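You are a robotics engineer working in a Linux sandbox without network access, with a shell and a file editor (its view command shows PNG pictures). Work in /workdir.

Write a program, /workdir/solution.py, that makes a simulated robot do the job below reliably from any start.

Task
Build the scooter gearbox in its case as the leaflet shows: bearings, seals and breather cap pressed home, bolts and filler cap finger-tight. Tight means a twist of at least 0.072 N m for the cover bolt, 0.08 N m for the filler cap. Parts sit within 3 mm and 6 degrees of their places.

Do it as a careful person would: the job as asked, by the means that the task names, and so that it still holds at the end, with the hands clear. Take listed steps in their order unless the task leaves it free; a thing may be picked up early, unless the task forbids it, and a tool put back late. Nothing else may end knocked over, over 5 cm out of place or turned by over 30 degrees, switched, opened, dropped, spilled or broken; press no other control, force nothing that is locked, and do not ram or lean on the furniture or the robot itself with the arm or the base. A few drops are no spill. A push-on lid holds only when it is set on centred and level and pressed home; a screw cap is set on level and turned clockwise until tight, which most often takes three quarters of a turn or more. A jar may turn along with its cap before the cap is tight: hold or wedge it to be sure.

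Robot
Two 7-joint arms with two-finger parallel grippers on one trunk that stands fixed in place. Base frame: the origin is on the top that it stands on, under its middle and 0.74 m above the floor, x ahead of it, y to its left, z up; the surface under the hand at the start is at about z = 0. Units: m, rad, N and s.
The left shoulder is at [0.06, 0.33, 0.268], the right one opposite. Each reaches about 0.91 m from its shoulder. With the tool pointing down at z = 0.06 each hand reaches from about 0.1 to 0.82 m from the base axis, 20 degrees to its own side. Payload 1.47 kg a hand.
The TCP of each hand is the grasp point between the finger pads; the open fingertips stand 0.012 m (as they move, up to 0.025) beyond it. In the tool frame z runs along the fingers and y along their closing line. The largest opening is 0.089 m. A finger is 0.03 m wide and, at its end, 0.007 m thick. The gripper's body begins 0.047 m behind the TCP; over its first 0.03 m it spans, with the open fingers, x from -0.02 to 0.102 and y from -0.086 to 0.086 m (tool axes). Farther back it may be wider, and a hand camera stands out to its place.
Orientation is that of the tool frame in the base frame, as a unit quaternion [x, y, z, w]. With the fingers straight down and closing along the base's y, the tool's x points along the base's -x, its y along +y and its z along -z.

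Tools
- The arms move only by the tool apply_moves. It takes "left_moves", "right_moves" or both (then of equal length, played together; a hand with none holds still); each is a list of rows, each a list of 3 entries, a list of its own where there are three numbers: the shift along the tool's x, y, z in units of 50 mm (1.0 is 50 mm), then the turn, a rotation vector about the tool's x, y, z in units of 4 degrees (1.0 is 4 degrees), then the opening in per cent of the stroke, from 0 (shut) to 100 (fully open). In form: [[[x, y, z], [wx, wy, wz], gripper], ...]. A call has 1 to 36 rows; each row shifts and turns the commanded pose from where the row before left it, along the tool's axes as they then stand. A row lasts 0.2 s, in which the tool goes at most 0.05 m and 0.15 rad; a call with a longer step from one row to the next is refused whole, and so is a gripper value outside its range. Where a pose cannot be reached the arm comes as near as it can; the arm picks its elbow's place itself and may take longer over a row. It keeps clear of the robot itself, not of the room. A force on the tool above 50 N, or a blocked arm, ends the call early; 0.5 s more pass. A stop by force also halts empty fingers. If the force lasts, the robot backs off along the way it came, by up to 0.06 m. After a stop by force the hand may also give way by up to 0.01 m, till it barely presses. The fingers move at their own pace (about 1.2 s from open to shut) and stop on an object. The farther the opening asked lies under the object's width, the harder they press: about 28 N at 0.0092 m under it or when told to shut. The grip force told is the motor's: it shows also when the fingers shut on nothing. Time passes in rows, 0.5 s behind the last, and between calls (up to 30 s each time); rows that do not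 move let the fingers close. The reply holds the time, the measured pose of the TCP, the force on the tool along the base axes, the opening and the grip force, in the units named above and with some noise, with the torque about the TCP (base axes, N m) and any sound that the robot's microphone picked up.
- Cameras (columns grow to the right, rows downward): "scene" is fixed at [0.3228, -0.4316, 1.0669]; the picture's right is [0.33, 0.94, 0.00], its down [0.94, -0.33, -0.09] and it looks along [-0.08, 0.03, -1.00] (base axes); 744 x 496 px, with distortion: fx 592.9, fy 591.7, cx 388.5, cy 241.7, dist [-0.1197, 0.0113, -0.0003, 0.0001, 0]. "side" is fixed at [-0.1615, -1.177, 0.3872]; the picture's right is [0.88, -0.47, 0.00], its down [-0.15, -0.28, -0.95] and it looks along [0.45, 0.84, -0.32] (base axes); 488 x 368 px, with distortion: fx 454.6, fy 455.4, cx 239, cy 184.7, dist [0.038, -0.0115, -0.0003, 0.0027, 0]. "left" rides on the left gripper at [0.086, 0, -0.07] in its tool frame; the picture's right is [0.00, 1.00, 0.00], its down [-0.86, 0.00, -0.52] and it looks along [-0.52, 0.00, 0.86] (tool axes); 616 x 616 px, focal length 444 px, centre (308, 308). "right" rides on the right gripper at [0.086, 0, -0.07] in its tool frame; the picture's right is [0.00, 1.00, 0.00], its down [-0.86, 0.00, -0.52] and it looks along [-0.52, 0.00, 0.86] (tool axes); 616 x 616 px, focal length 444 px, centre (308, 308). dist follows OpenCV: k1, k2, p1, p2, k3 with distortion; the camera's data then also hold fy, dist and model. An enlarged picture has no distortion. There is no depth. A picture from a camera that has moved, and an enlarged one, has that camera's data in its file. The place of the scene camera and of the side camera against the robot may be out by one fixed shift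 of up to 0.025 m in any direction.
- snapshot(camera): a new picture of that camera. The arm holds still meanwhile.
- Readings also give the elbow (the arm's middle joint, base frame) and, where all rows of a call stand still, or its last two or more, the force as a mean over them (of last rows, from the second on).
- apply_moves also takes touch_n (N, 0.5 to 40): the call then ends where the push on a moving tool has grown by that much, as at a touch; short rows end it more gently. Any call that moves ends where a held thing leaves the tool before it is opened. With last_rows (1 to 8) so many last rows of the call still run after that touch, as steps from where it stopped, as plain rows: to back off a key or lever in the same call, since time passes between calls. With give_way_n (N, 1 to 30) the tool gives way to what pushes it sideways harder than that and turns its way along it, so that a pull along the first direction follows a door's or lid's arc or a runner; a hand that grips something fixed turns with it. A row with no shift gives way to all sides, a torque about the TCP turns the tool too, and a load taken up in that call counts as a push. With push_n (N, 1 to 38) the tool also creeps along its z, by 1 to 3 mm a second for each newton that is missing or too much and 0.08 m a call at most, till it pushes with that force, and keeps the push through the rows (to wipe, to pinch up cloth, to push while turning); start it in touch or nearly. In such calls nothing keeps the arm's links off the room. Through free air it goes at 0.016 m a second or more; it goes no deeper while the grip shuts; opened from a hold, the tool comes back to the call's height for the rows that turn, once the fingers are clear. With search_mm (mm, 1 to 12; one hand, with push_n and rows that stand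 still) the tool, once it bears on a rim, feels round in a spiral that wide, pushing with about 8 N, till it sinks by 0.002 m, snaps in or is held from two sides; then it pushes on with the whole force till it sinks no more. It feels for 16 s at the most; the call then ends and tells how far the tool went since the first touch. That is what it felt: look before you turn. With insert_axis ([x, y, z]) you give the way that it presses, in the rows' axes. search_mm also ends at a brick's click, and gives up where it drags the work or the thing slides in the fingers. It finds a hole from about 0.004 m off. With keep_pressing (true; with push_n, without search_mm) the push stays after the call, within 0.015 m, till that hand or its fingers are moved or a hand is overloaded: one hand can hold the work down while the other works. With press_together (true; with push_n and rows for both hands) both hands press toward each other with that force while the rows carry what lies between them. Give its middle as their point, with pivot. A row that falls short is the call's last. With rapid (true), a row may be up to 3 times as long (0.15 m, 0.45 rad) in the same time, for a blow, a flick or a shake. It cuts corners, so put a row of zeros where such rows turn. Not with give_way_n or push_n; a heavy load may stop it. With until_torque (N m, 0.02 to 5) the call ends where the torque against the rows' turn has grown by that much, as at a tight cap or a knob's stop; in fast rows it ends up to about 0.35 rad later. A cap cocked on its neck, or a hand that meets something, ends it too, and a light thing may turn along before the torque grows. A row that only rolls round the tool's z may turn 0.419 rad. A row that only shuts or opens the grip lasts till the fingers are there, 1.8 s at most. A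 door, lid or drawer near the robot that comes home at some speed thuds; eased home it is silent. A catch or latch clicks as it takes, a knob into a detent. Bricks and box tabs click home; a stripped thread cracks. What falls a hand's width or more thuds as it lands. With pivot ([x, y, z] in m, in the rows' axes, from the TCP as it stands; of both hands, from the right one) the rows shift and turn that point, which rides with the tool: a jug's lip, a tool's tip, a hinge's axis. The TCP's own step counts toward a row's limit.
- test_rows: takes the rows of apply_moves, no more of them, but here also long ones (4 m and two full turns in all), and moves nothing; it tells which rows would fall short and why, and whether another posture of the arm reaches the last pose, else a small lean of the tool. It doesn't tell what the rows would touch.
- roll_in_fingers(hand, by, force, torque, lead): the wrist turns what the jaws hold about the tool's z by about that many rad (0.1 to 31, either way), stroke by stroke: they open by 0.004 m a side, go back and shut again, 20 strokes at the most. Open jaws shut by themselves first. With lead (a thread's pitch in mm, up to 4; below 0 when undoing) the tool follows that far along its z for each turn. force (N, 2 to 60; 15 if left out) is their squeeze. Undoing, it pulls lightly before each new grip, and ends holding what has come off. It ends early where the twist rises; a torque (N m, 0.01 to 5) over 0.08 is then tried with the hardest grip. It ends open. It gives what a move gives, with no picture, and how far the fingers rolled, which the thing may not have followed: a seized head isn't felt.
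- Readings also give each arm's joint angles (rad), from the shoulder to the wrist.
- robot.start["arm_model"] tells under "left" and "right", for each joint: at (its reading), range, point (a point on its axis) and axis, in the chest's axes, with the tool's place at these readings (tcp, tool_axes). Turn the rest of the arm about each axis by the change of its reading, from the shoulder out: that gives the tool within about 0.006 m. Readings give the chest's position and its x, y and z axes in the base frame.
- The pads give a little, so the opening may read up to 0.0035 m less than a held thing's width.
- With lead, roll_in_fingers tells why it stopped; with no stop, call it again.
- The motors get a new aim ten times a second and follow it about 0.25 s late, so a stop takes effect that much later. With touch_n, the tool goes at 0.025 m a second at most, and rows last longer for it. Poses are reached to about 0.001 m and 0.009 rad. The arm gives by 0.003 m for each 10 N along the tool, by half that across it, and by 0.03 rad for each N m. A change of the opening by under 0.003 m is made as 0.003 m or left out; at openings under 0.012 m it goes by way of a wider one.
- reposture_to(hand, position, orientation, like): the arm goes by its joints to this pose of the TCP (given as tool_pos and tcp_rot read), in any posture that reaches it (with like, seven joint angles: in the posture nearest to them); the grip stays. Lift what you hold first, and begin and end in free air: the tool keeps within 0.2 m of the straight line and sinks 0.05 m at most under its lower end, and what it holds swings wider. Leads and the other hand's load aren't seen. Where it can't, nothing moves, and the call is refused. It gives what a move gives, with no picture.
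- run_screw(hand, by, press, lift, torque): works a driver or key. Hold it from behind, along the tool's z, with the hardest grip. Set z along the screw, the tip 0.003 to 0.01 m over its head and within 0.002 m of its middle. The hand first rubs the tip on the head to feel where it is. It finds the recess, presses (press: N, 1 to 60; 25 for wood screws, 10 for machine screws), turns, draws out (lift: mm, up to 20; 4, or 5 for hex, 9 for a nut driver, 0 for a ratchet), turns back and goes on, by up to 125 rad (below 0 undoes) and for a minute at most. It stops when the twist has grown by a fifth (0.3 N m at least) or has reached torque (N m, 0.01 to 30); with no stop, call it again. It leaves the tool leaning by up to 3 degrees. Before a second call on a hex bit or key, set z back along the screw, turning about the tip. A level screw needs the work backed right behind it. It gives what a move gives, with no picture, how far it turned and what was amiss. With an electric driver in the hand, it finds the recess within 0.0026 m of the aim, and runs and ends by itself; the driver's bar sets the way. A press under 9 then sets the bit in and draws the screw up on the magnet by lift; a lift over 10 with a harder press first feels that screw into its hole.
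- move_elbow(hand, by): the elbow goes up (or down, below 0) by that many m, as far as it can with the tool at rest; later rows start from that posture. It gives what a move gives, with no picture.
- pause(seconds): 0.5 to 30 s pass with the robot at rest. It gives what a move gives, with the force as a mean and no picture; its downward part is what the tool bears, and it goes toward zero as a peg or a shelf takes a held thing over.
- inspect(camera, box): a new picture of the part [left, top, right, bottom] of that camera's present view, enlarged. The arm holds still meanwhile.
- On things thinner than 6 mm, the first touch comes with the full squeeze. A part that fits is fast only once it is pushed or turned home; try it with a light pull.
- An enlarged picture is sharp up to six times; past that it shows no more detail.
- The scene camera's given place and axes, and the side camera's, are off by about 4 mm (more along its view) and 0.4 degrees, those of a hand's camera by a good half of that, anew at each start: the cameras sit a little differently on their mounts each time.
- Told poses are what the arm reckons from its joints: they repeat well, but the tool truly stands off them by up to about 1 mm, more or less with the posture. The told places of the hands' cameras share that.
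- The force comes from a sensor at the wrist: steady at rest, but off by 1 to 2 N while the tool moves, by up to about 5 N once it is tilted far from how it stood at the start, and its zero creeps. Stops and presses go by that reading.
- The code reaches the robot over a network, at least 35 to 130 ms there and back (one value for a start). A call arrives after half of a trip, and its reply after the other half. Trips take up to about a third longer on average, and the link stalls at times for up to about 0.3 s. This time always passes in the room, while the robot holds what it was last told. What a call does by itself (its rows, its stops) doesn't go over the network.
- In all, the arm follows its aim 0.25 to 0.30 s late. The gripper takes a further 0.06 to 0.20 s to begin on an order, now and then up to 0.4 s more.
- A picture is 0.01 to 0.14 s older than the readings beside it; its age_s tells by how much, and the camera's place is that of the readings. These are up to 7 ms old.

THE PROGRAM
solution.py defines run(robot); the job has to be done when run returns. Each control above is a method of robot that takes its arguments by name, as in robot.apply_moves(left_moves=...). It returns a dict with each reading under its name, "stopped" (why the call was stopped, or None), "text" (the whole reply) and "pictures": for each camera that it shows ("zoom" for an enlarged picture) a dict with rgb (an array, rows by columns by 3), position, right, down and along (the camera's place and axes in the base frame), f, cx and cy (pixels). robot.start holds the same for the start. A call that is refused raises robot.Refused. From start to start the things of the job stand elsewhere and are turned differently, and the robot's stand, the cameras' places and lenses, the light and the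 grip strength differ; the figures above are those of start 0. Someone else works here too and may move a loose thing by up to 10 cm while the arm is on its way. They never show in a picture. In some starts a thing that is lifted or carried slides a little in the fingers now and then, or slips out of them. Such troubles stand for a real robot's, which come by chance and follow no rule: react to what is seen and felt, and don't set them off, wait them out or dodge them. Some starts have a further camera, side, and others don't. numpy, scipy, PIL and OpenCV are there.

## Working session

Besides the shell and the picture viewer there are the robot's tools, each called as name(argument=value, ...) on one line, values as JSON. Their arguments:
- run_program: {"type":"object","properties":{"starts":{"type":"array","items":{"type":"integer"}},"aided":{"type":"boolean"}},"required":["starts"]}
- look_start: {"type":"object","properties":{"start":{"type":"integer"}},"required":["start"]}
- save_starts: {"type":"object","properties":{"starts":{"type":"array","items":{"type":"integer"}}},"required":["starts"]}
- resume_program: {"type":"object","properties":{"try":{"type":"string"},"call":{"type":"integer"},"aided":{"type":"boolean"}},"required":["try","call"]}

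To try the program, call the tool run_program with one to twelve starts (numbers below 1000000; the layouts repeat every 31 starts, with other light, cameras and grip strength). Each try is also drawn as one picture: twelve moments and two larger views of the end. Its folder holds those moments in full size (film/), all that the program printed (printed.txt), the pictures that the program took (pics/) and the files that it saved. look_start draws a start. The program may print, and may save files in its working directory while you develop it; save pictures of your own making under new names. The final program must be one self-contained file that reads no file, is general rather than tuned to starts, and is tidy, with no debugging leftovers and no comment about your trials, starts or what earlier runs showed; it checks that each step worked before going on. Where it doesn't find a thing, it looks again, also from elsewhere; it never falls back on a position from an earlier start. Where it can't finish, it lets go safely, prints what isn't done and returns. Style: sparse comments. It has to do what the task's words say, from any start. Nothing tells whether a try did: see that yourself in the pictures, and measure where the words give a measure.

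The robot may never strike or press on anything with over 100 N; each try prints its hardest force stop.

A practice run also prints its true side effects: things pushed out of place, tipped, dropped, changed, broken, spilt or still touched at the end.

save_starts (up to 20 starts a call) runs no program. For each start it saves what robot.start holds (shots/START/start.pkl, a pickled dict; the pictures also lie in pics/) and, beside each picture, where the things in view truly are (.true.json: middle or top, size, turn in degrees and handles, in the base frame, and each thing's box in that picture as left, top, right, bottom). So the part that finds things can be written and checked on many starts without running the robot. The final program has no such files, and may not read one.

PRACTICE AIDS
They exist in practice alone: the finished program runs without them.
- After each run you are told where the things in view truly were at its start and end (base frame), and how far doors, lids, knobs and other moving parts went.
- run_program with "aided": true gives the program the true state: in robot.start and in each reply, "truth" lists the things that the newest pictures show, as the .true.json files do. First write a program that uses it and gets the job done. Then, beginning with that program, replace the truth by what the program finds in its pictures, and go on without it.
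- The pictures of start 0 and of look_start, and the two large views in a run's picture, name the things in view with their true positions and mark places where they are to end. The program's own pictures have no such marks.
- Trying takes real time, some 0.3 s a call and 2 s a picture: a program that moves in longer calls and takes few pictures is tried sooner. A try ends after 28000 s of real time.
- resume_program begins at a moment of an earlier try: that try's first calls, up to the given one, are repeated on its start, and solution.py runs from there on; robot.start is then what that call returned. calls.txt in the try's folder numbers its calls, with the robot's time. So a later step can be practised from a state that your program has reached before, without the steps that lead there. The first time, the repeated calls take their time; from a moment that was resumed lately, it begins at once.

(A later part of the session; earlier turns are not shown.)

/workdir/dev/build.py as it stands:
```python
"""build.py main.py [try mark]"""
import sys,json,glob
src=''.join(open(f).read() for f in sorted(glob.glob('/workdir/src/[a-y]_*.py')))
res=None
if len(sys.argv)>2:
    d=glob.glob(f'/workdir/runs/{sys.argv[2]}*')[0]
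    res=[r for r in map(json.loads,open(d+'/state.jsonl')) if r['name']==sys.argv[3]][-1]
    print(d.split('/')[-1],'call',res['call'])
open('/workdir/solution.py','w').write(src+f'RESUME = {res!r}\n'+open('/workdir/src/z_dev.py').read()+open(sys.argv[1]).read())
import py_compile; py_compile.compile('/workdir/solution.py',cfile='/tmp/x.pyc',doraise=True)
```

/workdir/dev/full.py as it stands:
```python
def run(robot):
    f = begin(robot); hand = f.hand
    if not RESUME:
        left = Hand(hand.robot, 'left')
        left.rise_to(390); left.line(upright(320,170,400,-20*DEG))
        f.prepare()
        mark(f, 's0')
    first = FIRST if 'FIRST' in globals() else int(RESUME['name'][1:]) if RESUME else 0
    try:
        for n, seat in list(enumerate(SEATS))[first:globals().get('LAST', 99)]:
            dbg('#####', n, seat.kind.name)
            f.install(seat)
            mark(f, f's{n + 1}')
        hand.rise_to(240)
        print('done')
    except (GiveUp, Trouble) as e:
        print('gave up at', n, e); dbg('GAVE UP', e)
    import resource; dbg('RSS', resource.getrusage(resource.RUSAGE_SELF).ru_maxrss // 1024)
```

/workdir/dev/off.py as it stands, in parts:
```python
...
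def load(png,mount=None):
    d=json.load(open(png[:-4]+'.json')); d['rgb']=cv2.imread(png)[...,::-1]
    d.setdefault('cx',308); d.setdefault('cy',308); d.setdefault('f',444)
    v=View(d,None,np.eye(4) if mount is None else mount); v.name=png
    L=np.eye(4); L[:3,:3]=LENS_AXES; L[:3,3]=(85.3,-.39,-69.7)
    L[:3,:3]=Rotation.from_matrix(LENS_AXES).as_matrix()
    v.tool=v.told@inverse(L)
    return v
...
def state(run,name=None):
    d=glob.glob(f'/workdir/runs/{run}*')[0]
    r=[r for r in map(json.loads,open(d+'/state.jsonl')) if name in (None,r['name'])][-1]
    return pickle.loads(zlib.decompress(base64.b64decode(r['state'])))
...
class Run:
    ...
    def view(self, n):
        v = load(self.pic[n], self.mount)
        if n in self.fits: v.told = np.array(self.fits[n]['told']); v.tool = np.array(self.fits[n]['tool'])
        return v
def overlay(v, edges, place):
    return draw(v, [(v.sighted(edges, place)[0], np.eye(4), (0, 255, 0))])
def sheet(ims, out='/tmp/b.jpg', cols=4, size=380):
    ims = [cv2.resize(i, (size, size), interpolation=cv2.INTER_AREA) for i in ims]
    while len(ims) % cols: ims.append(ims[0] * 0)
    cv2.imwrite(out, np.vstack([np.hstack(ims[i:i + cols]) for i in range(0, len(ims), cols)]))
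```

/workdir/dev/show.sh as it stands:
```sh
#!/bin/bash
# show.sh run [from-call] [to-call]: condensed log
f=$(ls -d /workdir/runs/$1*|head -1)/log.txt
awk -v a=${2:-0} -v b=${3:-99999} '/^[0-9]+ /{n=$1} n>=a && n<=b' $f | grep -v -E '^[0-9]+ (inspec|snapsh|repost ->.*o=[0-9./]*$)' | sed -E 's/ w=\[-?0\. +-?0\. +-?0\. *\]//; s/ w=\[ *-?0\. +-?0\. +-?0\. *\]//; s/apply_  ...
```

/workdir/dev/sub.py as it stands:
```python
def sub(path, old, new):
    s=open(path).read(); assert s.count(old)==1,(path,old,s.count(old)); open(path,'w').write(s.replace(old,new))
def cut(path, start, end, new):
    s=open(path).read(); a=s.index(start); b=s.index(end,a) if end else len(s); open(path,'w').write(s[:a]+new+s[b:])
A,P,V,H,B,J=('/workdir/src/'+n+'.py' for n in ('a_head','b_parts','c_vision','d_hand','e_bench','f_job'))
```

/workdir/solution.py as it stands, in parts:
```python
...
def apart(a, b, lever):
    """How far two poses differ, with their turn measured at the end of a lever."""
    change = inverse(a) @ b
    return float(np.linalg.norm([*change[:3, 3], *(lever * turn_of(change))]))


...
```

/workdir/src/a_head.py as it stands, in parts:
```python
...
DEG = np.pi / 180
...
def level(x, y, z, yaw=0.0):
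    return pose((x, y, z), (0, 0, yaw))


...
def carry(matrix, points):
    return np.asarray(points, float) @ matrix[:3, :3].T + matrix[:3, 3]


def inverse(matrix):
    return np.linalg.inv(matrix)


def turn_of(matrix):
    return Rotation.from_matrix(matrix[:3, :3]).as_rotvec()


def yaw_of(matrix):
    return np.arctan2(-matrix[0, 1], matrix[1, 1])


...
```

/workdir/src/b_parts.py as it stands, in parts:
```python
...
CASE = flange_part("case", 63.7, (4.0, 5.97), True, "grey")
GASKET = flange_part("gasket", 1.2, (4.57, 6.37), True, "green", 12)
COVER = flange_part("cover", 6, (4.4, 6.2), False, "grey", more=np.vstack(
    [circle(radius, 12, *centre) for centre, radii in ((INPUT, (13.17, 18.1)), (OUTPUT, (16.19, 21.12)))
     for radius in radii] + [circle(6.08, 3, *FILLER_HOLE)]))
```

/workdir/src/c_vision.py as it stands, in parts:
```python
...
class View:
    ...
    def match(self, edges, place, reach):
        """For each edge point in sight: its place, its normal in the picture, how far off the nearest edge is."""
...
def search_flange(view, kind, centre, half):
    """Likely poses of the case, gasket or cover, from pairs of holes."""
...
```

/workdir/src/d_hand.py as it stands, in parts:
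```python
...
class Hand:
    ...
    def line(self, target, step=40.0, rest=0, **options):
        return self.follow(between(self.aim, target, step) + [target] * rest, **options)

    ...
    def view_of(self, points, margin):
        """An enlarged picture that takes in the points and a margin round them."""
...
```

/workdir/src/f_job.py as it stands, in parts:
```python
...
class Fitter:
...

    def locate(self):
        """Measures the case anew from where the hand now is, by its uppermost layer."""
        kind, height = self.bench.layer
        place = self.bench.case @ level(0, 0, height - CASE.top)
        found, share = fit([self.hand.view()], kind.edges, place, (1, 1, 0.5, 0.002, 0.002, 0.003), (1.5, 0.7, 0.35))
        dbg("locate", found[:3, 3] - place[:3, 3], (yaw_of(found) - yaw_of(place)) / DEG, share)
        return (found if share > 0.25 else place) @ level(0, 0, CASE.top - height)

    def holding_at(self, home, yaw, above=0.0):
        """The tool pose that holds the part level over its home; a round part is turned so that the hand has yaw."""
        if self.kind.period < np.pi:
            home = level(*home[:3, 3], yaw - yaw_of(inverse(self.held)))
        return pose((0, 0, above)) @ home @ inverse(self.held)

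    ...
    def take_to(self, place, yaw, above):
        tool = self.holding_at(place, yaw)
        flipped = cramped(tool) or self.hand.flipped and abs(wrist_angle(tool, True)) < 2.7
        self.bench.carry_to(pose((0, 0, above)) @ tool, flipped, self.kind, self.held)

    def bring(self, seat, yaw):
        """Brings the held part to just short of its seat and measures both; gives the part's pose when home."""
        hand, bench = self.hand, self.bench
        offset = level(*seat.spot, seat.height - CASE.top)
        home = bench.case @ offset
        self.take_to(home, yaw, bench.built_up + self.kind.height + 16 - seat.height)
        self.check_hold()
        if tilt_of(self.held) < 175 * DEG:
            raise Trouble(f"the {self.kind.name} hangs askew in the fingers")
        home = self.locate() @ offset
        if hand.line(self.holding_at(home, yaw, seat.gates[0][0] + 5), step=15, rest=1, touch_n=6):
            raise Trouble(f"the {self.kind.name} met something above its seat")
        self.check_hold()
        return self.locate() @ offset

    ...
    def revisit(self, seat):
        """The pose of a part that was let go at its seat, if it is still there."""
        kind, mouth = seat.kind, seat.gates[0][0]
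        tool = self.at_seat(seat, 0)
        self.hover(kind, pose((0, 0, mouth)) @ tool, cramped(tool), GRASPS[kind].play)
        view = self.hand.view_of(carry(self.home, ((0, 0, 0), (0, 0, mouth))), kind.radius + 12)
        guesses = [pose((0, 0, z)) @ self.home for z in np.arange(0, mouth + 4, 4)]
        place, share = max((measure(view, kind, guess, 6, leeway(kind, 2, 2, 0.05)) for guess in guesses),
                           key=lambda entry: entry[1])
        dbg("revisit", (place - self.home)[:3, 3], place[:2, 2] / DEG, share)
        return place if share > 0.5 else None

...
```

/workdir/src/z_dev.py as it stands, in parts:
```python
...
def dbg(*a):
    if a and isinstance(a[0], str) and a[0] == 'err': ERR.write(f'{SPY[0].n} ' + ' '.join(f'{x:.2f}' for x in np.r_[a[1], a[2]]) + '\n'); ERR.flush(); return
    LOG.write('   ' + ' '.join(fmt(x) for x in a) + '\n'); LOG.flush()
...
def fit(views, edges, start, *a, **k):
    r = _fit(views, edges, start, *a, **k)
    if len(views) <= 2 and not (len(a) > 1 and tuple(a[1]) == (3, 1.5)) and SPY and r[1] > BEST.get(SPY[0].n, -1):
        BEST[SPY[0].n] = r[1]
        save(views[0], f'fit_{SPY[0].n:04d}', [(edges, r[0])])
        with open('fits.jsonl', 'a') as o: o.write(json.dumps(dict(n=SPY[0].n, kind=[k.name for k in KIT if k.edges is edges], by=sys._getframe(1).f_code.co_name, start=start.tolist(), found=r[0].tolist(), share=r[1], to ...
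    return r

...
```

```bash
cd /workdir && dev/show.sh 038_start515 100 240 | grep -E "STOP|locate|TROUBLE|hold|usual|odd|rest" | cut -c1-200; ls runs/038_start515 | head -40; ls runs/038_start515/pics | sed -n 1,60p | tr '\n' ' '
```

```text
 hold [ 0.44 -0.19 18.83] [-0.13 -0.03 0.32] -0.13 [-0.32 0.09] 0.86
 locate [-0.15 0.31 0.61] 0.23 0.12
109 r5 d=[ 0.2 -0.2 50.9] w=[ 0.6 0.2 -0. ] g=0.0 touch_n=6 -> t=161 p=[ 241. -373.1 79.6] yaw=-89.9 tilt=[ 0.6 -0.4] F=[ 0. -0.4 -0.4] T=[0.07 0. 0. ] o=31.7/28 STOP row 3: touch
 TROUBLE the small bearing met something above its seat
 hold [ 0.54 -0.21 18.92] [-0.21 0.02 0.22] 0.00 [-0.33 0.07] 0.91
 usual 14.64 0.54
 hold [ 0.13 -0.2 19.68] [-0.02 0. 0.03] -0.00 [-0.18 0.47] 0.85
 locate [-0.34 0.57 0.75] -0.39 0.12
149 r5 d=[ 0.2 -0.4 51. ] w=[ 0. 0.3 -0. ] g=0.0 touch_n=6 -> t=207 p=[ 240.9 -372.8 79.7] yaw=-89.8 tilt=[ 0.6 -0.2] F=[-0.8 -0.3 -0.4] T=[ 0.03 -0.01 0.01] o=31.7/28 STOP row 3: touch
 TROUBLE the small bearing met something above its seat
 hold [ 0.13 -0.2 19.68] [-0.03 0.02 0.03] 0.00 [-0.18 0.47] 0.92
 usual 14.64 0.54
 hold [ 0.06 -0.2 19.34] [-0.03 -0.02 0.24] -0.14 [-0.07 0.17] 0.87
 locate [-0.3 0.26 0.54] 0.01 0.13
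189 r5 d=[-0. -0.2 50.9] w=[ 0.4 0.2 -0. ] g=0.0 touch_n=6 -> t=252 p=[ 241.4 -372.8 80.3] yaw=-90.0 tilt=[ 0.6 -0.3] F=[-1. 0.3 1.4] T=[ 0.06 -0.08 0.02] o=32.0/28 STOP row 3: touch
 TROUBLE the small bearing met something above its seat
 hold [ 0.16 -0.22 19.44] [-0.13 0.02 0.12] 0.01 [-0.06 0.11] 0.92
 usual 14.64 0.54
 hold [ 1.08 -0.2 18.8 ] [-0.05 0.01 0.05] 0.00 [-0.36 0.44] 0.91
 locate [-0.31 0.82 0.75] -0.32 0.11
229 r5 d=[ 0.4 -0.4 51. ] w=[ 0. 0.5 -0. ] g=0.0 touch_n=6 -> t=296 p=[ 241.1 -373.4 79.8] yaw=-89.7 tilt=[ 0.2 -0.6] F=[-0.9 0.1 -0.3] T=[ 0. -0.01 0.01] o=31.7/28 STOP row 3: touch
 TROUBLE the small bearing met something above its seat
231 r14 d=[-201.2 -172.2 45.8] w=[ 0.2 0.1 20.1] g=0.0 -> t=300 p=[ 189.2 -501.1 112.1] yaw=-99.8 tilt=[ 0.7 -0.3] F=[-0.3 -0.3 0.1] T=[ 0.03 -0.04 0. ] o=0.0/16 STOP row 7: the held thing left the to
calls.txt
err.txt
film
film.png
fit_0060.jpg
fit_0064.jpg
fit_0067.jpg
fit_0068.jpg
fit_0072.jpg
fit_0100.jpg
fit_0104.jpg
fit_0107.jpg
fit_0108.jpg
fit_0112.jpg
fit_0140.jpg
fit_0144.jpg
fit_0147.jpg
fit_0148.jpg
fit_0152.jpg
fit_0180.jpg
fit_0184.jpg
fit_0187.jpg
fit_0188.jpg
fit_0192.jpg
fit_0220.jpg
fit_0224.jpg
fit_0227.jpg
fit_0228.jpg
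fits.jsonl
log.txt
pics
printed.txt
solution.py
state.jsonl
truth.jsonl
000_left.json 000_left.png 000_right.json 000_right.png 000_scene.json 000_scene.png 000_side.json 000_side.png 006_zoom.json 006_zoom.png 007_zoom.json 007_zoom.png 011_zoom.json 011_zoom.png 012_zoom.json 012_zoom.png 016_zoom.json 016_zoom.png 017_zoom.json 017_zoom.png 021_zoom.json 021_zoom.png 022_zoom.json 022_zoom.png 026_zoom.json 026_zoom.png 027_zoom.json 027_zoom.png 031_zoom.json 031_zoom.png 032_zoom.json 032_zoom.png 037_zoom.json 037_zoom.png 038_zoom.json 038_zoom.png 046_right.json 046_right.png 048_right.json 048_right.png 051_right.json 051_right.png 053_right.json 053_right.png 055_right.json 055_right.png 058_right.json 058_right.png 060_right.json 060_right.png 063_right.json 063_right.png 075_zoom.json 075_zoom.png 080_zoom.json 080_zoom.png 083_zoom.json 083_zoom.png 084_right.json 084_right.png 
```

```bash
cd /workdir && python - <<'EOF'
import cv2, numpy as np
a=[cv2.imread(f'runs/038_start515/{n}') for n in ('fit_0068.jpg','pics/046_right.png','pics/055_right.png')]
cv2.imwrite('/tmp/b.jpg', np.hstack(a))
EOF
```

```text
(no output)
```

View /tmp/b.jpg

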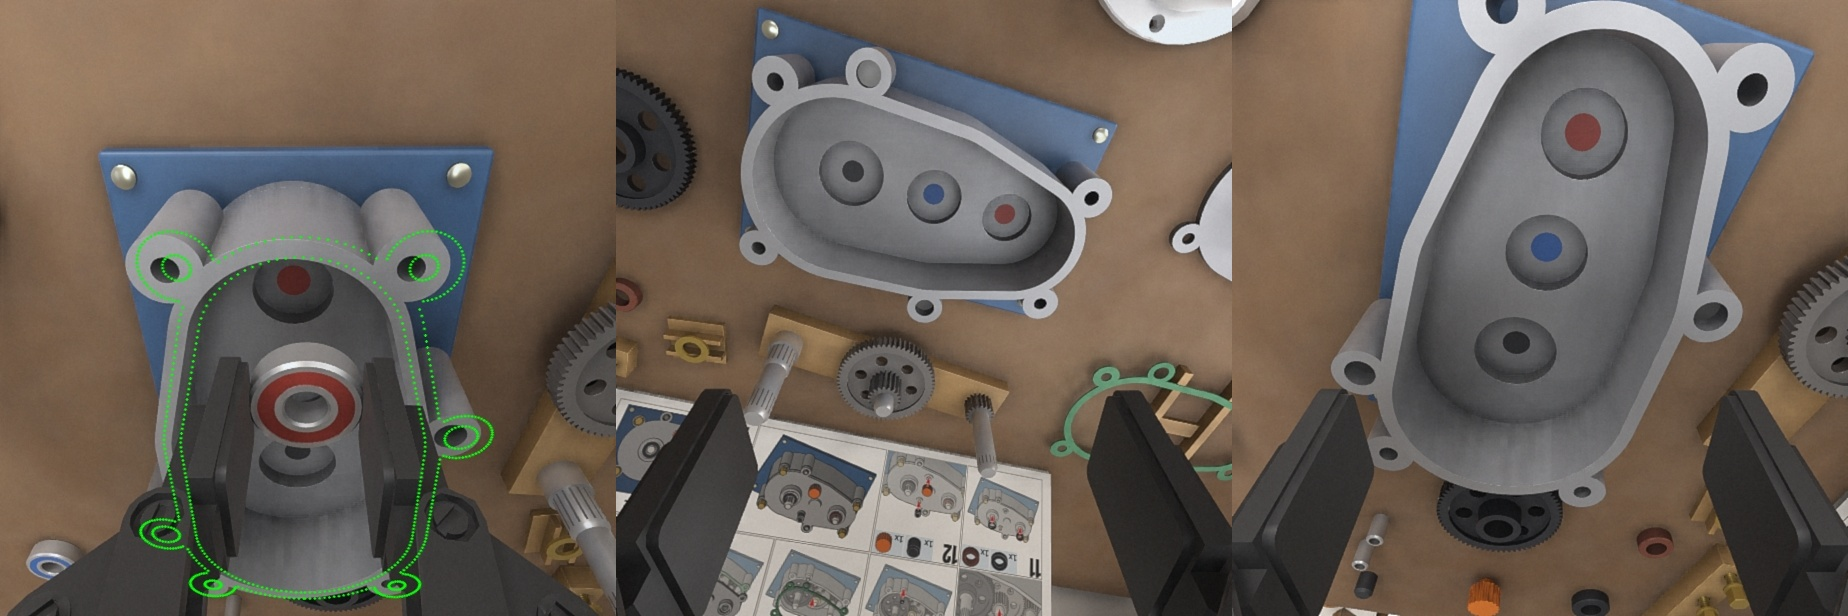

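```bash
cd /workdir && cat dev/off.py dev/fake.py; sed -n 1,12p runs/038_start515/calls.txt; grep -n "snapshot" runs/038_start515/calls.txt | head -12
```

```text
import json,glob,os,sys
SRC=['a_head','b_parts','c_vision','d_hand']
for n in SRC: exec(compile(open(f'/workdir/src/{n}.py').read(),n,'exec'))
def load(png,mount=None):
    d=json.load(open(png[:-4]+'.json')); d['rgb']=cv2.imread(png)[...,::-1]
    d.setdefault('cx',308); d.setdefault('cy',308); d.setdefault('f',444)
    v=View(d,None,np.eye(4) if mount is None else mount); v.name=png
    L=np.eye(4); L[:3,:3]=LENS_AXES; L[:3,3]=(85.3,-.39,-69.7)
    L[:3,:3]=Rotation.from_matrix(LENS_AXES).as_matrix()
    v.tool=v.told@inverse(L)
    return v
def truth(s):
    out=[]
    for f in glob.glob(f'/workdir/shots/{s%31}/pics/*.true.json'):
        for t in json.load(open(f))['things']:
            if not any(o['name']==t['name'] and np.allclose(o['centre'],t['centre'],atol=.002) for o in out): out.append(t)
    return out
def draw(v,items,out=None,scale=1):
    im=np.ascontiguousarray(np.clip(v.rgb[...,::-1],0,255).astype(np.uint8))
    im=cv2.resize(im,None,fx=scale,fy=scale,interpolation=cv2.INTER_CUBIC)
    for edges,place,col in items:
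        for u in v.project(carry(place,edges[:,:3])):
            if abs(u).max()<5000: cv2.circle(im,tuple(np.round(((u+.5)*scale-.5)*16).astype(int)),12,col,-1,cv2.LINE_AA,4)
    if out: cv2.imwrite(out,im)
    return im
import pickle,base64,zlib
def state(run,name=None):
    d=glob.glob(f'/workdir/runs/{run}*')[0]
    r=[r for r in map(json.loads,open(d+'/state.jsonl')) if name in (None,r['name'])][-1]
    return pickle.loads(zlib.decompress(base64.b64decode(r['state'])))
def pics(run,kind='zoom'): return sorted(glob.glob(glob.glob(f'/workdir/runs/{run}*')[0]+f'/pics/*{kind}.png'))
def plan_img(v,frame,half,step,rs=()):
    p=Plan(v,frame,half,step); a=np.arange(-p.middle,p.middle+1)*step; x,y=np.meshgrid(a,a)
    im=np.ascontiguousarray(sample(v.rgb,v.project(carry(frame,np.stack([x,y,0*x],-1))))[...,::-1]*p.valid[...,None])
    for r in rs: cv2.circle(im,(p.middle*16,p.middle*16),int(r/step*16),(0,255,0),1,cv2.LINE_AA,4)
    return im
def refine(obs,make,p0,steps,reach=(1.0,.5,.3)):
    """obs: [(view, pose, spread)], make(params)->edges; alternate pose fits and a joint solve."""
    from scipy.optimize import least_squares
    p=np.array(p0,float); poses=[o[1] for o in obs]
    for rc in np.repeat(reach,2):
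        data=[]
        E=make(p)
        for (v,_,sp),pl in zip(obs,poses):
            idx=np.array([len(v.sighted(E[i:i+1],pl)[0])>0 for i in range(len(E))])
            pts,n,off,w=v.match(E,pl,rc); tgt=(v.project(pts)*n).sum(1)+off
            data.append((idx,n,tgt,w,v.grain(pl[:3,3])))
        def res(x):
            E=make(x[:len(p)]); out=[(x[:len(p)]-p0)/steps*0.3]
            for k,((v,st,sp),pl,(idx,n,tgt,w,g)) in enumerate(zip(obs,poses,data)):
                d=x[len(p)+6*k:len(p)+6*k+6]; P=pl@pose(d[:3],d[3:])
                r=((v.project(carry(P,E[idx,:3]))*n).sum(1)-tgt)*g/0.05*np.sqrt(w); r=r/np.sqrt(np.sqrt(1+(r/2)**2))
                c=inverse(st)@P; out+= [r,np.r_[c[:3,3],turn_of(c)]/sp]
            return np.concatenate(out)
        s=least_squares(res,np.r_[p,np.zeros(6*len(obs))],x_scale=np.r_[steps,np.tile([.1,.1,.1,.002,.002,.002],len(obs))],max_nfev=15)
        p=s.x[:len(p)]; poses=[pl@pose(s.x[len(p)+6*k:][:3],s.x[len(p)+6*k:][3:6]) for k,pl in enumerate(poses)]
    return p,poses
np.set_printoptions(precision=2,suppress=True,linewidth=200)

def circ(radius, z, x=0.0, y=0.0, side=0, n=48):
    a = np.linspace(0, 2 * np.pi, n, endpoint=False); c, s = np.cos(a), np.sin(a)
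    return np.c_[x + radius * c, y + radius * s, z + 0 * c, c, s, side + 0 * c]
class Run:
    def __init__(self, name):
        self.dir = R = glob.glob(f'/workdir/runs/{name}*')[0]
        self.fits = {f['n']: f for f in map(json.loads, open(R + '/fits.jsonl'))} if os.path.exists(R + '/fits.jsonl') else {}
        allp = [p for p in sorted(glob.glob(R + '/pics/*.png'), key=lambda p: int(os.path.basename(p).split('_')[0])) if not os.path.basename(p).startswith('000_')]
        calls = [int(l.split()[0]) for l in open(R + '/log.txt') if l.split()[1:2] in (['inspec'], ['snapsh'])]
        if len(allp) != len(calls): print('pics', len(allp), 'calls', len(calls))
        self.pic = dict(zip(calls, allp))
        try: st = state(name); self.mount, self.lens = st['mount'], st['lens']
        except Exception: self.mount, self.lens = np.eye(4), None
    def view(self, n):
        v = load(self.pic[n], self.mount)
        if n in self.fits: v.told = np.array(self.fits[n]['told']); v.tool = np.array(self.fits[n]['tool'])
        return v
def overlay(v, edges, place):
    return draw(v, [(v.sighted(edges, place)[0], np.eye(4), (0, 255, 0))])
def sheet(ims, out='/tmp/b.jpg', cols=4, size=380):
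    ims = [cv2.resize(i, (size, size), interpolation=cv2.INTER_AREA) for i in ims]
    while len(ims) % cols: ims.append(ims[0] * 0)
    cv2.imwrite(out, np.vstack([np.hstack(ims[i:i + cols]) for i in range(0, len(ims), cols)]))
import os,sys,glob,json,time
os.makedirs('/tmp/fk',exist_ok=True); os.chdir('/tmp/fk')
exec(compile(open('/workdir/solution.py').read(),'solution','exec'))
class Fake:
    Refused=KeyError
    start=dict(START0,right_tool_pos=[.3,-.4,.2],right_tcp_rot=[0,1,0,0],right_opening=.03)
def fitter(run,name='s0'):
    d=glob.glob(f'/workdir/runs/{run}*')[0]
    r=[r for r in map(json.loads,open(d+'/state.jsonl')) if r['name']==name][-1]
    f=Fitter(Fake); thaw(f,r['state']); f.missed=[]; return f
1 1.2 s apply_moves
2 3.8 s apply_moves
3 5.0 s reposture_to
4 6.0 s apply_moves
5 6.0 s inspect
6 8.3 s inspect
7 12.0 s reposture_to
8 13.0 s apply_moves
9 13.0 s inspect
10 15.3 s inspect
11 19.8 s reposture_to
12 21.5 s apply_moves
37:37 65.3 s snapshot
39:39 68.5 s snapshot
41:41 71.8 s snapshot
43:43 75.0 s snapshot
45:45 76.5 s snapshot
47:47 79.7 s snapshot
49:49 83.0 s snapshot
51:51 86.2 s snapshot
68:68 113.9 s snapshot
108:108 159.1 s snapshot
148:148 204.4 s snapshot
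188:188 249.4 s snapshot
```

```bash
cd /workdir && cat > dev/t20.py <<'EOF'
exec(open('/workdir/dev/off.py').read())
R=Run(sys.argv[1]); st=state(sys.argv[1],'s0'); case=st['bench']['case']
print(case[:3,3], yaw_of(case)/DEG, turn_of(case)/DEG)
ims=[]
for n in (37,39,41,43,45,47,49,51,68):
    v=R.view(n)
    p,s=fit([v],CASE.edges,case,(3,3,3,.002,.002,.03),(4,2,1,.5))
    print(n,(p-case)[:3,3],(yaw_of(p)-yaw_of(case))/DEG,round(s,2), json.load(open(R.pic[n][:-4]+'.json')).get('age_s'))
    ims.append(overlay(v,CASE.edges,case))
sheet(ims,cols=3,size=616)
EOF
python dev/t20.py 038_start515
```

```text
[ 241.12 -430.45   63.7 ] -89.86008781352712 [  0.4   -0.47 -89.86]
37 [-0.43 -2.35 -1.54] -0.06305143749460837 0.98 0.02
39 [ 0.1  -0.2  -1.38] -0.02888041033364871 0.98 0.02
41 [-0.23 -0.22 -0.78] -0.015129236628217824 0.99 0.03
43 [ 0.15 -0.19 -0.49] -0.031953596276000765 0.98 0.031
45 [0.13 0.17 0.25] 0.001873194149863049 0.94 0.034
47 [-0.29  0.8   0.09] 0.044766089949929186 0.92 0.044
49 [ 0.08  0.93 -0.51] 0.053702351868750525 0.99 0.031
51 [-0.02 -0.15 -0.64] 0.0449489686298575 0.92 0.051
68 [0.14 1.21 1.51] -0.4711126324489131 0.12 0.019
```

View /tmp/b.jpg

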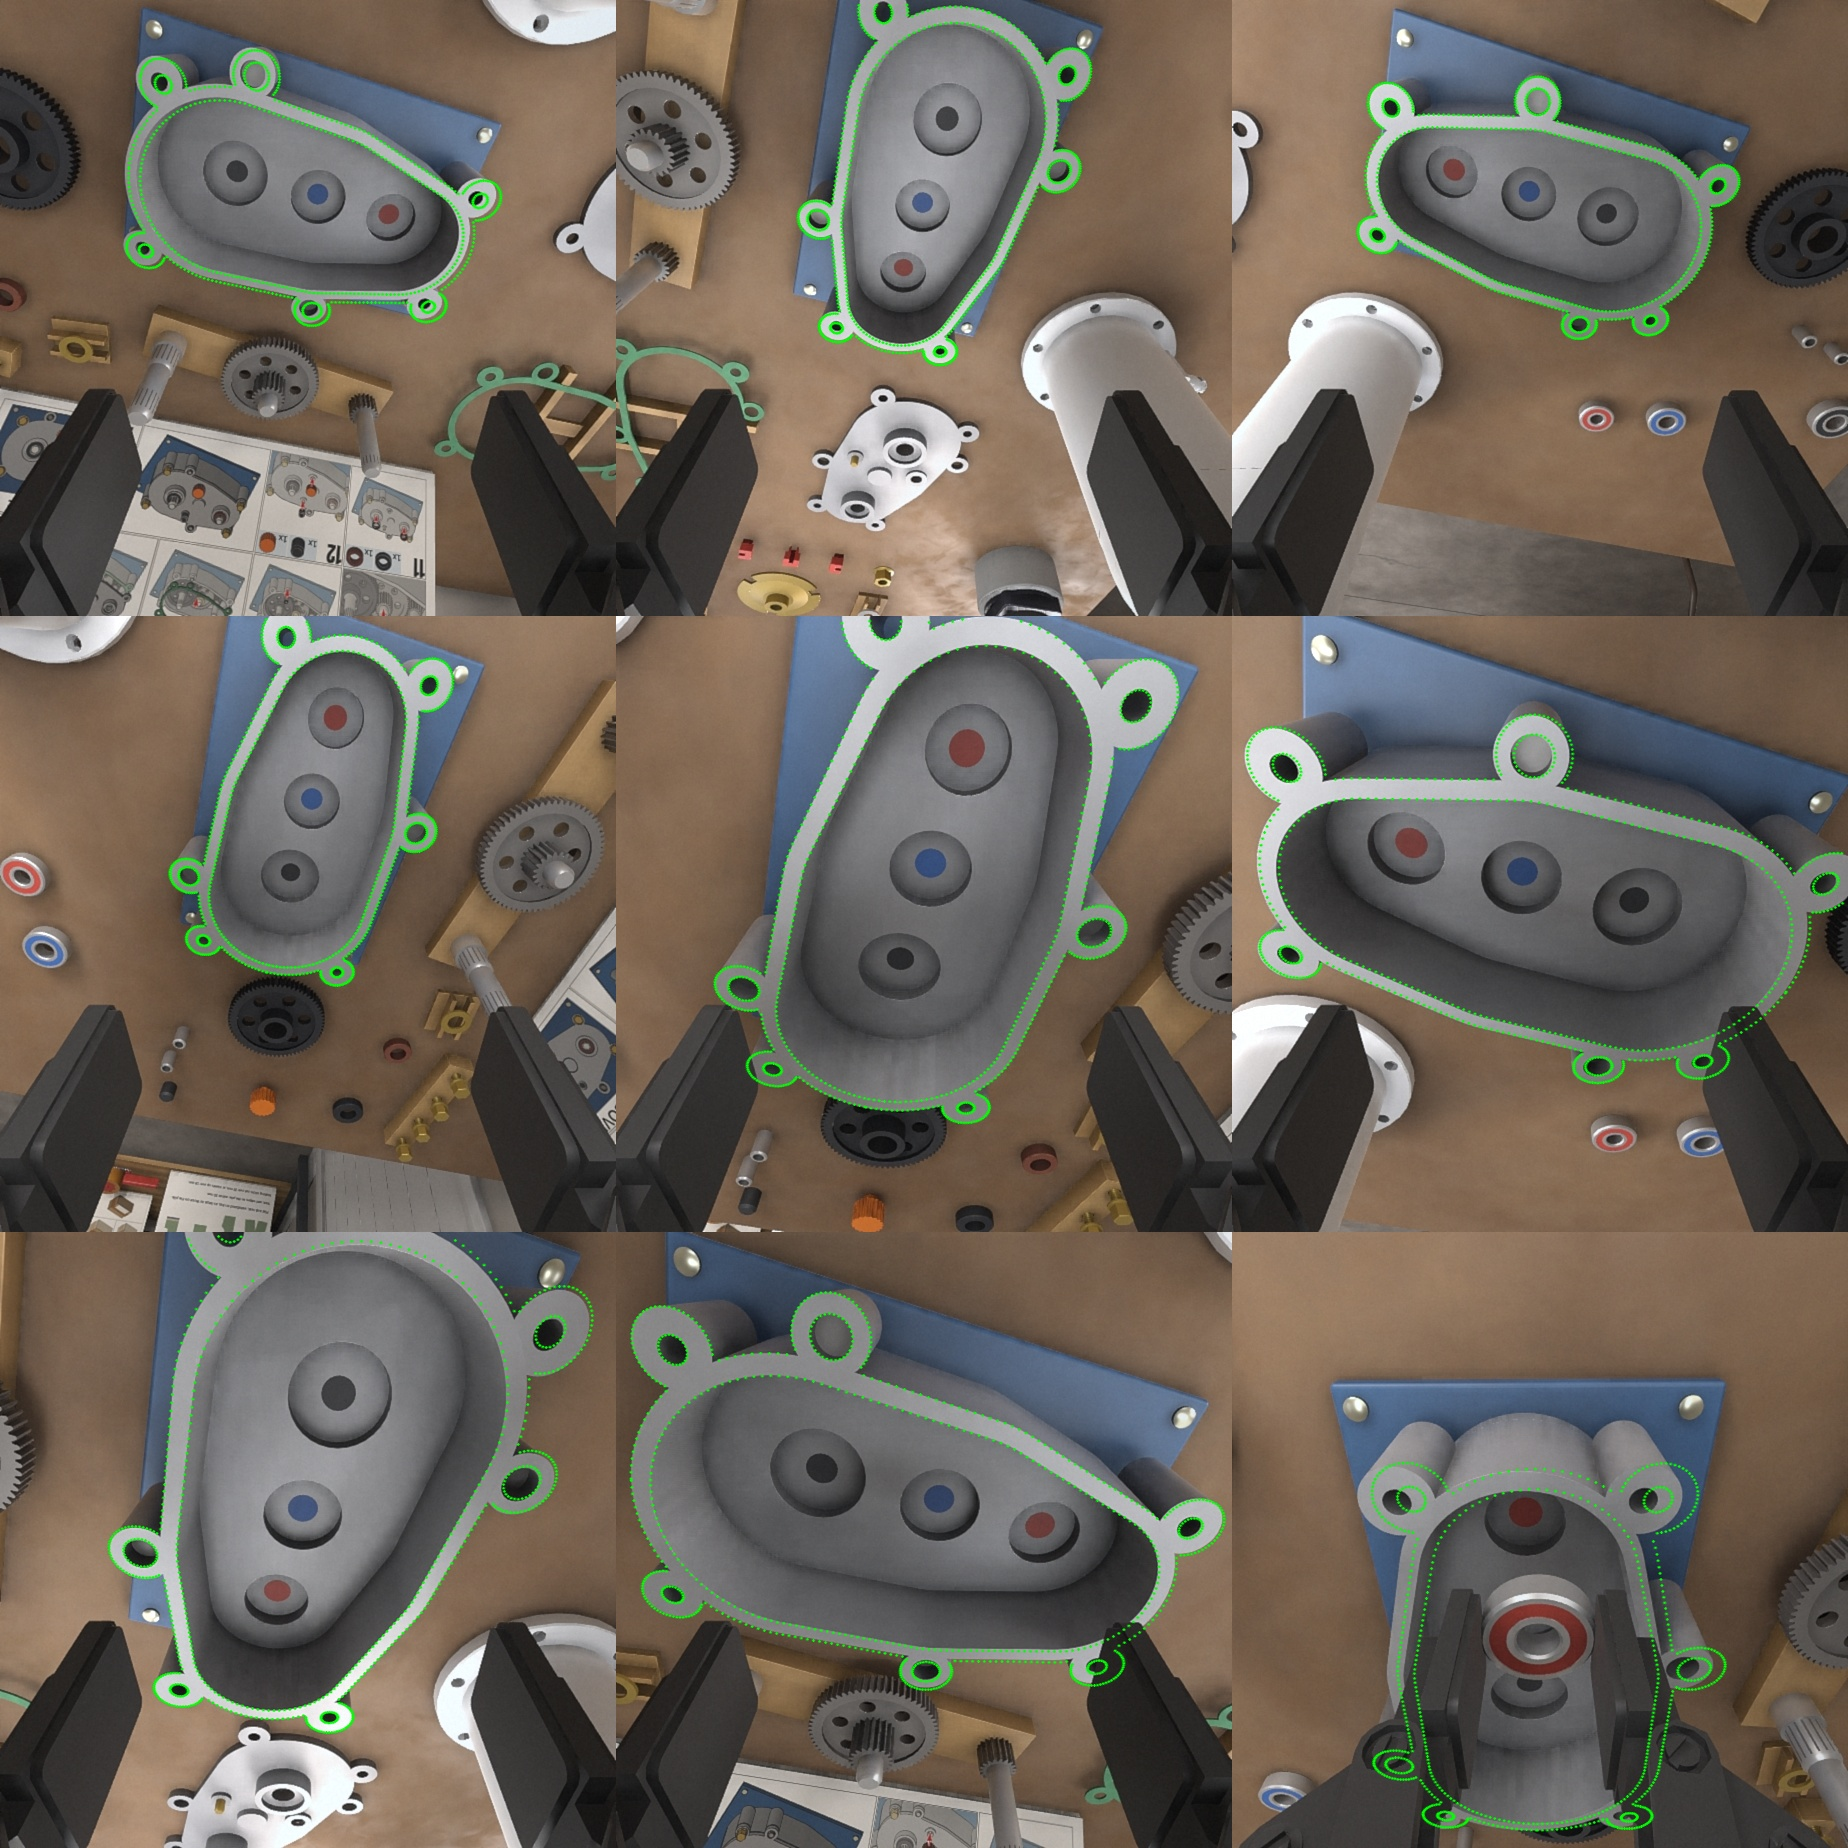

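```bash
cd /workdir && cat > dev/t21.py <<'EOF'
exec(open('/workdir/dev/off.py').read())
import time
R=Run('038_start515'); st=state('038_start515','s0'); case=st['bench']['case']
for n in (37,39,41,43,45,47,49,51,68,108,148,188,228):
    v=R.view(n); t=time.time()
    p,s=max(search_flange(v,CASE,case,12),key=lambda e:e[0])[::-1]
    p,s=fit([v],CASE.edges,p,(3,3,3,.02,.02,.03),(2,1,.5,.3))
    c=inverse(case)@p
    print(n,(p-case)[:3,3],case[:3,:3]@turn_of(c)/DEG,round(s,2), round(time.time()-t,1))
EOF
python dev/t21.py
python - <<'EOF'
import glob,re,numpy as np
for d in sorted(glob.glob('/workdir/runs/03[1-8]*')):
    L=[]
    for l in open(d+'/log.txt'):
        m=re.match(r'\s+locate \[(.*)\] (\S+) (\S+)',l)
        if m: L.append([*map(float,m[1].split()),float(m[2]),float(m[3])])
    cal=[l.split()[1] for l in open(d+'/log.txt') if 'calibrated' in l]
    if L: L=np.array(L); print(d[-12:],cal,len(L),'maxxy %.1f maxz %.1f minshare %.2f'%(np.hypot(L[:,0],L[:,1]).max(),abs(L[:,2]).max(),L[:,4].min()), 'first',L[0])
EOF
```

```text
37 [-0.44 -2.28 -1.43] [-0.45  0.39 -0.1 ] 0.98 0.1
39 [ 0.13 -0.19 -1.4 ] [-0.25  0.35 -0.02] 0.98 0.1
41 [-0.24 -0.22 -0.82] [-0.05  0.3  -0.01] 0.99 0.1
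43 [ 0.15 -0.18 -0.5 ] [-0.06  0.12 -0.04] 0.98 0.1
45 [0.13 0.17 0.25] [-0.05  0.15  0.  ] 0.94 0.1
47 [-0.29  0.8   0.08] [0.01 0.18 0.04] 0.92 0.1
49 [ 0.09  0.93 -0.51] [-0.14  0.22  0.06] 0.99 0.1
51 [-0.02 -0.15 -0.63] [-0.25  0.26  0.04] 0.92 0.1
68 [-3.91 -0.5  -0.  ] [0.14 0.9  0.11] 0.61 0.1
108 [-4.12 -0.29 -0.04] [0.18 0.99 0.06] 0.61 0.1
148 [-4.32 -0.35 -0.14] [0.1  0.9  0.06] 0.6 0.1
188 [-3.82 -0.55 -0.19] [0.05 0.92 0.2 ] 0.62 0.1
228 [-3.9  -0.44 -0.25] [0.19 0.91 0.11] 0.59 0.1
031_start313 ['0.68'] 40 maxxy 1.4 maxz 0.7 minshare 0.33 first [ 0.36 -0.08  0.34  0.12  0.46]
031_start314 ['0.86'] 42 maxxy 1.5 maxz 0.6 minshare 0.36 first [ 0.64  0.45 -0.12  0.    0.55]
031_start337 ['0.86'] 40 maxxy 0.9 maxz 0.6 minshare 0.32 first [ 0.31 -0.07  0.14 -0.09  0.54]
031_start339 ['0.77'] 20 maxxy 1.6 maxz 0.5 minshare 0.34 first [ 0.92  0.66 -0.39 -0.06  0.47]
032_start404 ['0.90'] 11 maxxy 1.0 maxz 0.5 minshare 0.58 first [-0.58 -0.38  0.13 -0.07  0.62]
032_start405 ['0.92'] 40 maxxy 1.1 maxz 0.5 minshare 0.34 first [-0.04  0.1  -0.21  0.03  0.62]
032_start408 ['0.93'] 40 maxxy 1.0 maxz 0.6 minshare 0.37 first [ 0.06 -0.35  0.35  0.02  0.63]
032_start412 ['0.93'] 40 maxxy 0.7 maxz 0.7 minshare 0.31 first [-0.41 -0.01 -0.05 -0.1   0.6 ]
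032_start413 ['0.93'] 10 maxxy 0.8 maxz 0.5 minshare 0.58 first [-0.14 -0.35  0.1   0.05  0.6 ]
032_start415 ['0.90'] 32 maxxy 1.0 maxz 0.5 minshare 0.34 first [-0.88  0.    0.06  0.    0.64]
032_start417 ['0.92'] 40 maxxy 1.5 maxz 0.8 minshare 0.23 first [-0.74 -0.83  0.37 -0.07  0.67]
032_start423 ['0.93'] 40 maxxy 0.9 maxz 0.6 minshare 0.38 first [-0.35 -0.47  0.36  0.07  0.62]
032_start424 ['0.87'] 40 maxxy 1.0 maxz 0.8 minshare 0.35 first [-0.03 -0.85 -0.02 -0.05  0.61]
032_start429 ['0.91'] 40 maxxy 0.9 maxz 0.6 minshare 0.33 first [ 0.31 -0.62  0.44  0.07  0.65]
034_start500 ['0.69'] 31 maxxy 2.0 maxz 1.4 minshare 0.37 first [-1.61  0.36  0.09  0.31  0.62]
034_start502 ['0.96'] 32 maxxy 0.7 maxz 0.5 minshare 0.37 first [0.51 0.06 0.18 0.23 0.64]
034_start503 ['0.80'] 20 maxxy 0.9 maxz 0.6 minshare 0.15 first [ 0.3  -0.28  0.16 -0.1   0.63]
034_start504 ['0.92'] 24 maxxy 1.6 maxz 1.1 minshare 0.24 first [-0.91 -0.27  0.35 -0.    0.64]
034_start505 ['0.96'] 28 maxxy 0.8 maxz 0.6 minshare 0.34 first [-0.15 -0.12  0.19  0.06  0.59]
034_start506 ['0.95'] 25 maxxy 1.2 maxz 0.4 minshare 0.50 first [-0.09 -0.24  0.32 -0.05  0.63]
034_start507 ['0.94'] 21 maxxy 1.0 maxz 0.6 minshare 0.53 first [ 0.12  0.12  0.06 -0.03  0.6 ]
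034_start508 ['0.91'] 24 maxxy 1.2 maxz 1.6 minshare 0.35 first [-0.07 -0.2   0.45 -0.01  0.65]
034_start509 ['0.95'] 22 maxxy 0.7 maxz 0.5 minshare 0.48 first [ 0.07 -0.15  0.07  0.01  0.58]
035_start510 ['0.93'] 5 maxxy 0.7 maxz 0.3 minshare 0.66 first [-0.07  0.37 -0.15  0.    0.79]
035_start511 ['0.95'] 11 maxxy 0.8 maxz 1.0 minshare 0.58 first [-0.3   0.31  0.43  0.07  0.63]
035_start512 ['0.92'] 3 maxxy 0.6 maxz 0.2 minshare 0.63 first [ 0.33  0.55  0.11 -0.01  0.77]
035_start513 ['0.91'] 4 maxxy 1.3 maxz 0.2 minshare 0.66 first [-0.24  0.05 -0.16 -0.    0.72]
035_start514 ['0.94'] 10 maxxy 0.5 maxz 0.3 minshare 0.60 first [-0.24 -0.03  0.07 -0.11  0.63]
035_start517 ['0.92'] 10 maxxy 0.5 maxz 0.5 minshare 0.58 first [-0.29 -0.23  0.23 -0.12  0.62]
038_start501 ['0.91'] 40 maxxy 1.0 maxz 0.7 minshare 0.35 first [-0.01 -0.17  0.27 -0.07  0.64]
038_start515 ['0.63'] 5 maxxy 0.9 maxz 0.8 minshare 0.11 first [-0.48  0.18  0.41  0.15  0.14]
038_start544 ['0.89'] 12 maxxy 1.9 maxz 0.5 minshare 0.52 first [-1.09 -0.35  0.4   0.02  0.61]
```

```bash
cd /workdir && python - <<'EOF'
exec(open('/workdir/dev/sub.py').read())
cut(J, "    def locate(self):", "    def holding_at(", '''    def locate(self, seat):
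        """Measures the case anew, by its uppermost layer and from where the hand now is; gives a part's pose when home."""
        kind, height = self.bench.layer
        place, view = self.bench.case @ level(0, 0, height - CASE.top), self.hand.view()
        found, share = max((fit([view], kind.edges, place @ level(x, y, 0), (1, 1, 0.5, 0.002, 0.002, 0.003), (1.5, 0.7, 0.35))
                            for x, y in product((0, -2.5, 2.5, -5, 5), repeat=2)), key=lambda entry: entry[1])
        dbg("locate", found[:3, 3] - place[:3, 3], (yaw_of(found) - yaw_of(place)) / DEG, share)
        return (found if share > 0.22 else place) @ level(*seat.spot, seat.height - height)

''')
sub(J, '''        offset = level(*seat.spot, seat.height - CASE.top)
        home = bench.case @ offset
        self.take_to(home, yaw,''', '''        self.take_to(self.home, yaw,''')
sub(J, '''        home = self.locate() @ offset
        if hand.line(self.holding_at(home, yaw, seat.gates[0][0] + 5)''', '''        if hand.line(self.holding_at(self.locate(seat), yaw, seat.gates[0][0] + 5)''')
sub(J, "return self.locate() @ offset", "return self.locate(seat)")
sub(J, '''        view = self.hand.view_of(carry(self.home, ((0, 0, 0), (0, 0, mouth))), kind.radius + 12)
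''', '''        self.home = self.locate(seat)
        view = self.hand.view_of(carry(self.home, ((0, 0, 0), (0, 0, mouth))), kind.radius + 12)
''')
EOF
cat > dev/t22.py <<'EOF'
exec(open('/workdir/dev/off.py').read())
import time
K={k.name:k for k in (CASE,GASKET,COVER)}
for name in sys.argv[1:]:
    R=Run(name); out=[]; t=time.time()
    for n,f in R.fits.items():
        if f['by']!='locate': continue
        v=R.view(n); kind=K[f['kind'][0]]; place=np.array(f['start'])
        fs=[fit([v],kind.edges,place@level(x,y,0),(1,1,.5,.002,.002,.003),(1.5,.7,.35)) for x,y in product((0,-2.5,2.5,-5,5),repeat=2)]
        p,s=max(fs,key=lambda e:e[1]); old=np.array(f['found'])
        wrong=max([e[1] for e in fs if np.linalg.norm((e[0]-p)[:3,3])>1.5]+[0])
        d=(p-old)[:3,3]
        if np.linalg.norm(d)>.4 or wrong>.75*s: print(name,n,kind.name,d,'%.2f -> %.2f other %.2f'%(f['share'],s,wrong))
        out.append(wrong/s)
    print(name,len(out),'worst ratio %.2f'%max(out),'%.2fs'%((time.time()-t)/len(out)))
EOF
python dev/t22.py 038_start515 038_start501 032_start417 034_start503 034_start504
```

```text
038_start515 68 case [-3.43 -0.67 -0.44] 0.14 -> 0.62 other 0.27
038_start515 108 case [-3.98 -0.61 -0.67] 0.12 -> 0.62 other 0.21
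038_start515 148 case [-3.99 -0.93 -0.92] 0.12 -> 0.61 other 0.19
038_start515 188 case [-3.52 -0.82 -0.75] 0.13 -> 0.62 other 0.20
038_start515 228 case [-3.62 -1.22 -1.04] 0.11 -> 0.60 other 0.23
038_start515 5 worst ratio 0.43 0.43s
038_start501 40 worst ratio 0.71 0.37s
032_start417 502 case [ 0.  0. -0.] 0.58 -> 0.58 other 0.43
032_start417 546 gasket [ 0.58 -0.43  0.36] 0.25 -> 0.34 other 0.20
032_start417 549 gasket [ 0.64 -0.52 -0.07] 0.23 -> 0.32 other 0.20
032_start417 40 worst ratio 0.75 0.39s
034_start503 563 case [ 0.  0. -0.] 0.15 -> 0.15 other 0.12
034_start503 20 worst ratio 0.81 0.35s
034_start504 493 case [-2.59 -0.71 -1.69] 0.24 -> 0.51 other 0.39
034_start504 496 case [0. 0. 0.] 0.53 -> 0.53 other 0.40
034_start504 546 case [0. 0. 0.] 0.44 -> 0.44 other 0.42
034_start504 662 case [0. 0. 0.] 0.39 -> 0.39 other 0.36
034_start504 24 worst ratio 0.97 0.34s
```

```bash
cd /workdir && python - <<'EOF'
exec(open('/workdir/dev/sub.py').read())
sub(J, '''        found, share = max((fit([view], kind.edges, place @ level(x, y, 0), (1, 1, 0.5, 0.002, 0.002, 0.003), (1.5, 0.7, 0.35))
                            for x, y in product((0, -2.5, 2.5, -5, 5), repeat=2)), key=lambda entry: entry[1])
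''', '''        fits = [fit([view], kind.edges, place @ level(x, y, 0), (1, 1, 0.5, 0.002, 0.002, 0.003), (1.5, 0.7, 0.35))
                for x, y in product((0, -2.5, 2.5, -5, 5), repeat=2)]
        found, share = max(fits, key=lambda entry: entry[1] - 0.025 * apart(entry[0], place, 0))
''')
EOF
dev/show.sh 034_start504 485 498 | cut -c1-180;  python dev/build.py dev/full.py 038_start526 s0; sed -i 's/^def run(robot):/LAST = 1\ndef run(robot):/' solution.py; grep -n "^LAST" solution.py
```

```text
 look bolt [-1.43 -3.94 0.1 ] 0.10 0.86
486 r3 d=[ 4. 1.4 32.9] w=[0. 0. 1.4] g=23.0 touch_n=5 -> t=657 p=[ 414.3 -562.8 72.9] yaw=89.0 tilt=[0.1 0.2] F=[-0.2 0. -0.1] T=[ 0. -0.02 -0.01] o=23.2/0
487 r8 d=[ 0. 0. 18.5] g=23.0 touch_n=5 -> t=659 p=[ 413.7 -562.6 55.2] yaw=88.5 tilt=[0.1 0.2] F=[-0.3 0. -0.2] T=[ 0. -0.04 0. ] o=23.2/0
488 r2 d=[0. 0. 0.] g=0.0 -> t=661 p=[ 413.7 -562.5 55.1] yaw=88.5 tilt=[0.1 0.2] F=[-0.3 0.1 -0.3] T=[-0.02 -0.04 -0.01] o=12.7/28
 grip 12.70 [-0.21 0.09 0.7 ] [-0.3 0.1 -0.3]
 ref [ 0.11 -0.17 19. ] [ 0.36 0.05 19. ] [-0.08 0.04 19.51] [-1.22 0.44] 0.77 0.73
490 r6 d=[ 0. 0. -25.] g=0.0 -> t=663 p=[ 413.8 -563. 80.1] yaw=88.5 tilt=[0.2 0.2] F=[-0.1 0. -0.5] T=[-0.01 -0.01 0. ] o=12.7/28
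 carry 183.08 0.00
491 r14 d=[-274. 164.1 -100.5] w=[ -0.5 -1.1 -26.2] g=0.0 -> t=666 p=[ 205.6 -342.7 183.7] yaw=114.6 tilt=[-0.6 0.8] F=[-0.2 -0.1 -0.3] T=[ 0.02 -0.03 0. ] o=12.7/28
 hold [ 0.36 0.05 19. ] [ 0.16 0.03 -0.19] 0.01 [-0.37 0.12] 0.88
 locate [ 0.78 -0.37 1.1 ] -0.12 0.24
494 r5 d=[ 0.5 -0.2 52. ] w=[ 0.1 0.8 -0. ] g=0.0 touch_n=6 -> t=669 p=[ 205.4 -342.5 131.5] yaw=114.7 tilt=[-0.1 0.5] F=[-0.3 -0.3 -0.2] T=[ 0.04 -0.04 0. ] o=12.7/28
 hold [ 0.35 0.07 19. ] [-0.19 -0.03 0.25] -0.03 [-0.6 0.06] 0.85
 locate [-1.38 -0.89 -0.61] -0.06 0.53
497 r4 d=[0.3 1.5 3.4] w=[ 0.1 -0.2 -0. ] g=24.7 -> t=671 p=[ 204.3 -342.7 128.2] yaw=114.7 tilt=[-0. 0.4] F=[-0.2 0. -0.1] T=[ 0.01 -0.03 0.01] o=24.8/0
498 r3 d=[0 0 0] w=[0 0 0] g=24.7 -> t=672 p=[ 204.3 -342.7 128.2] yaw=114.7 tilt=[-0. 0.4] F=[-0.1 -0.1 -0.2] T=[ 0.02 -0.01 0.01] o=24.8/0
 DROPPED [ 204.32 -342.94 127.65]
038_start526 call 52
1718:LAST = 1
1857:LAST = 1
```

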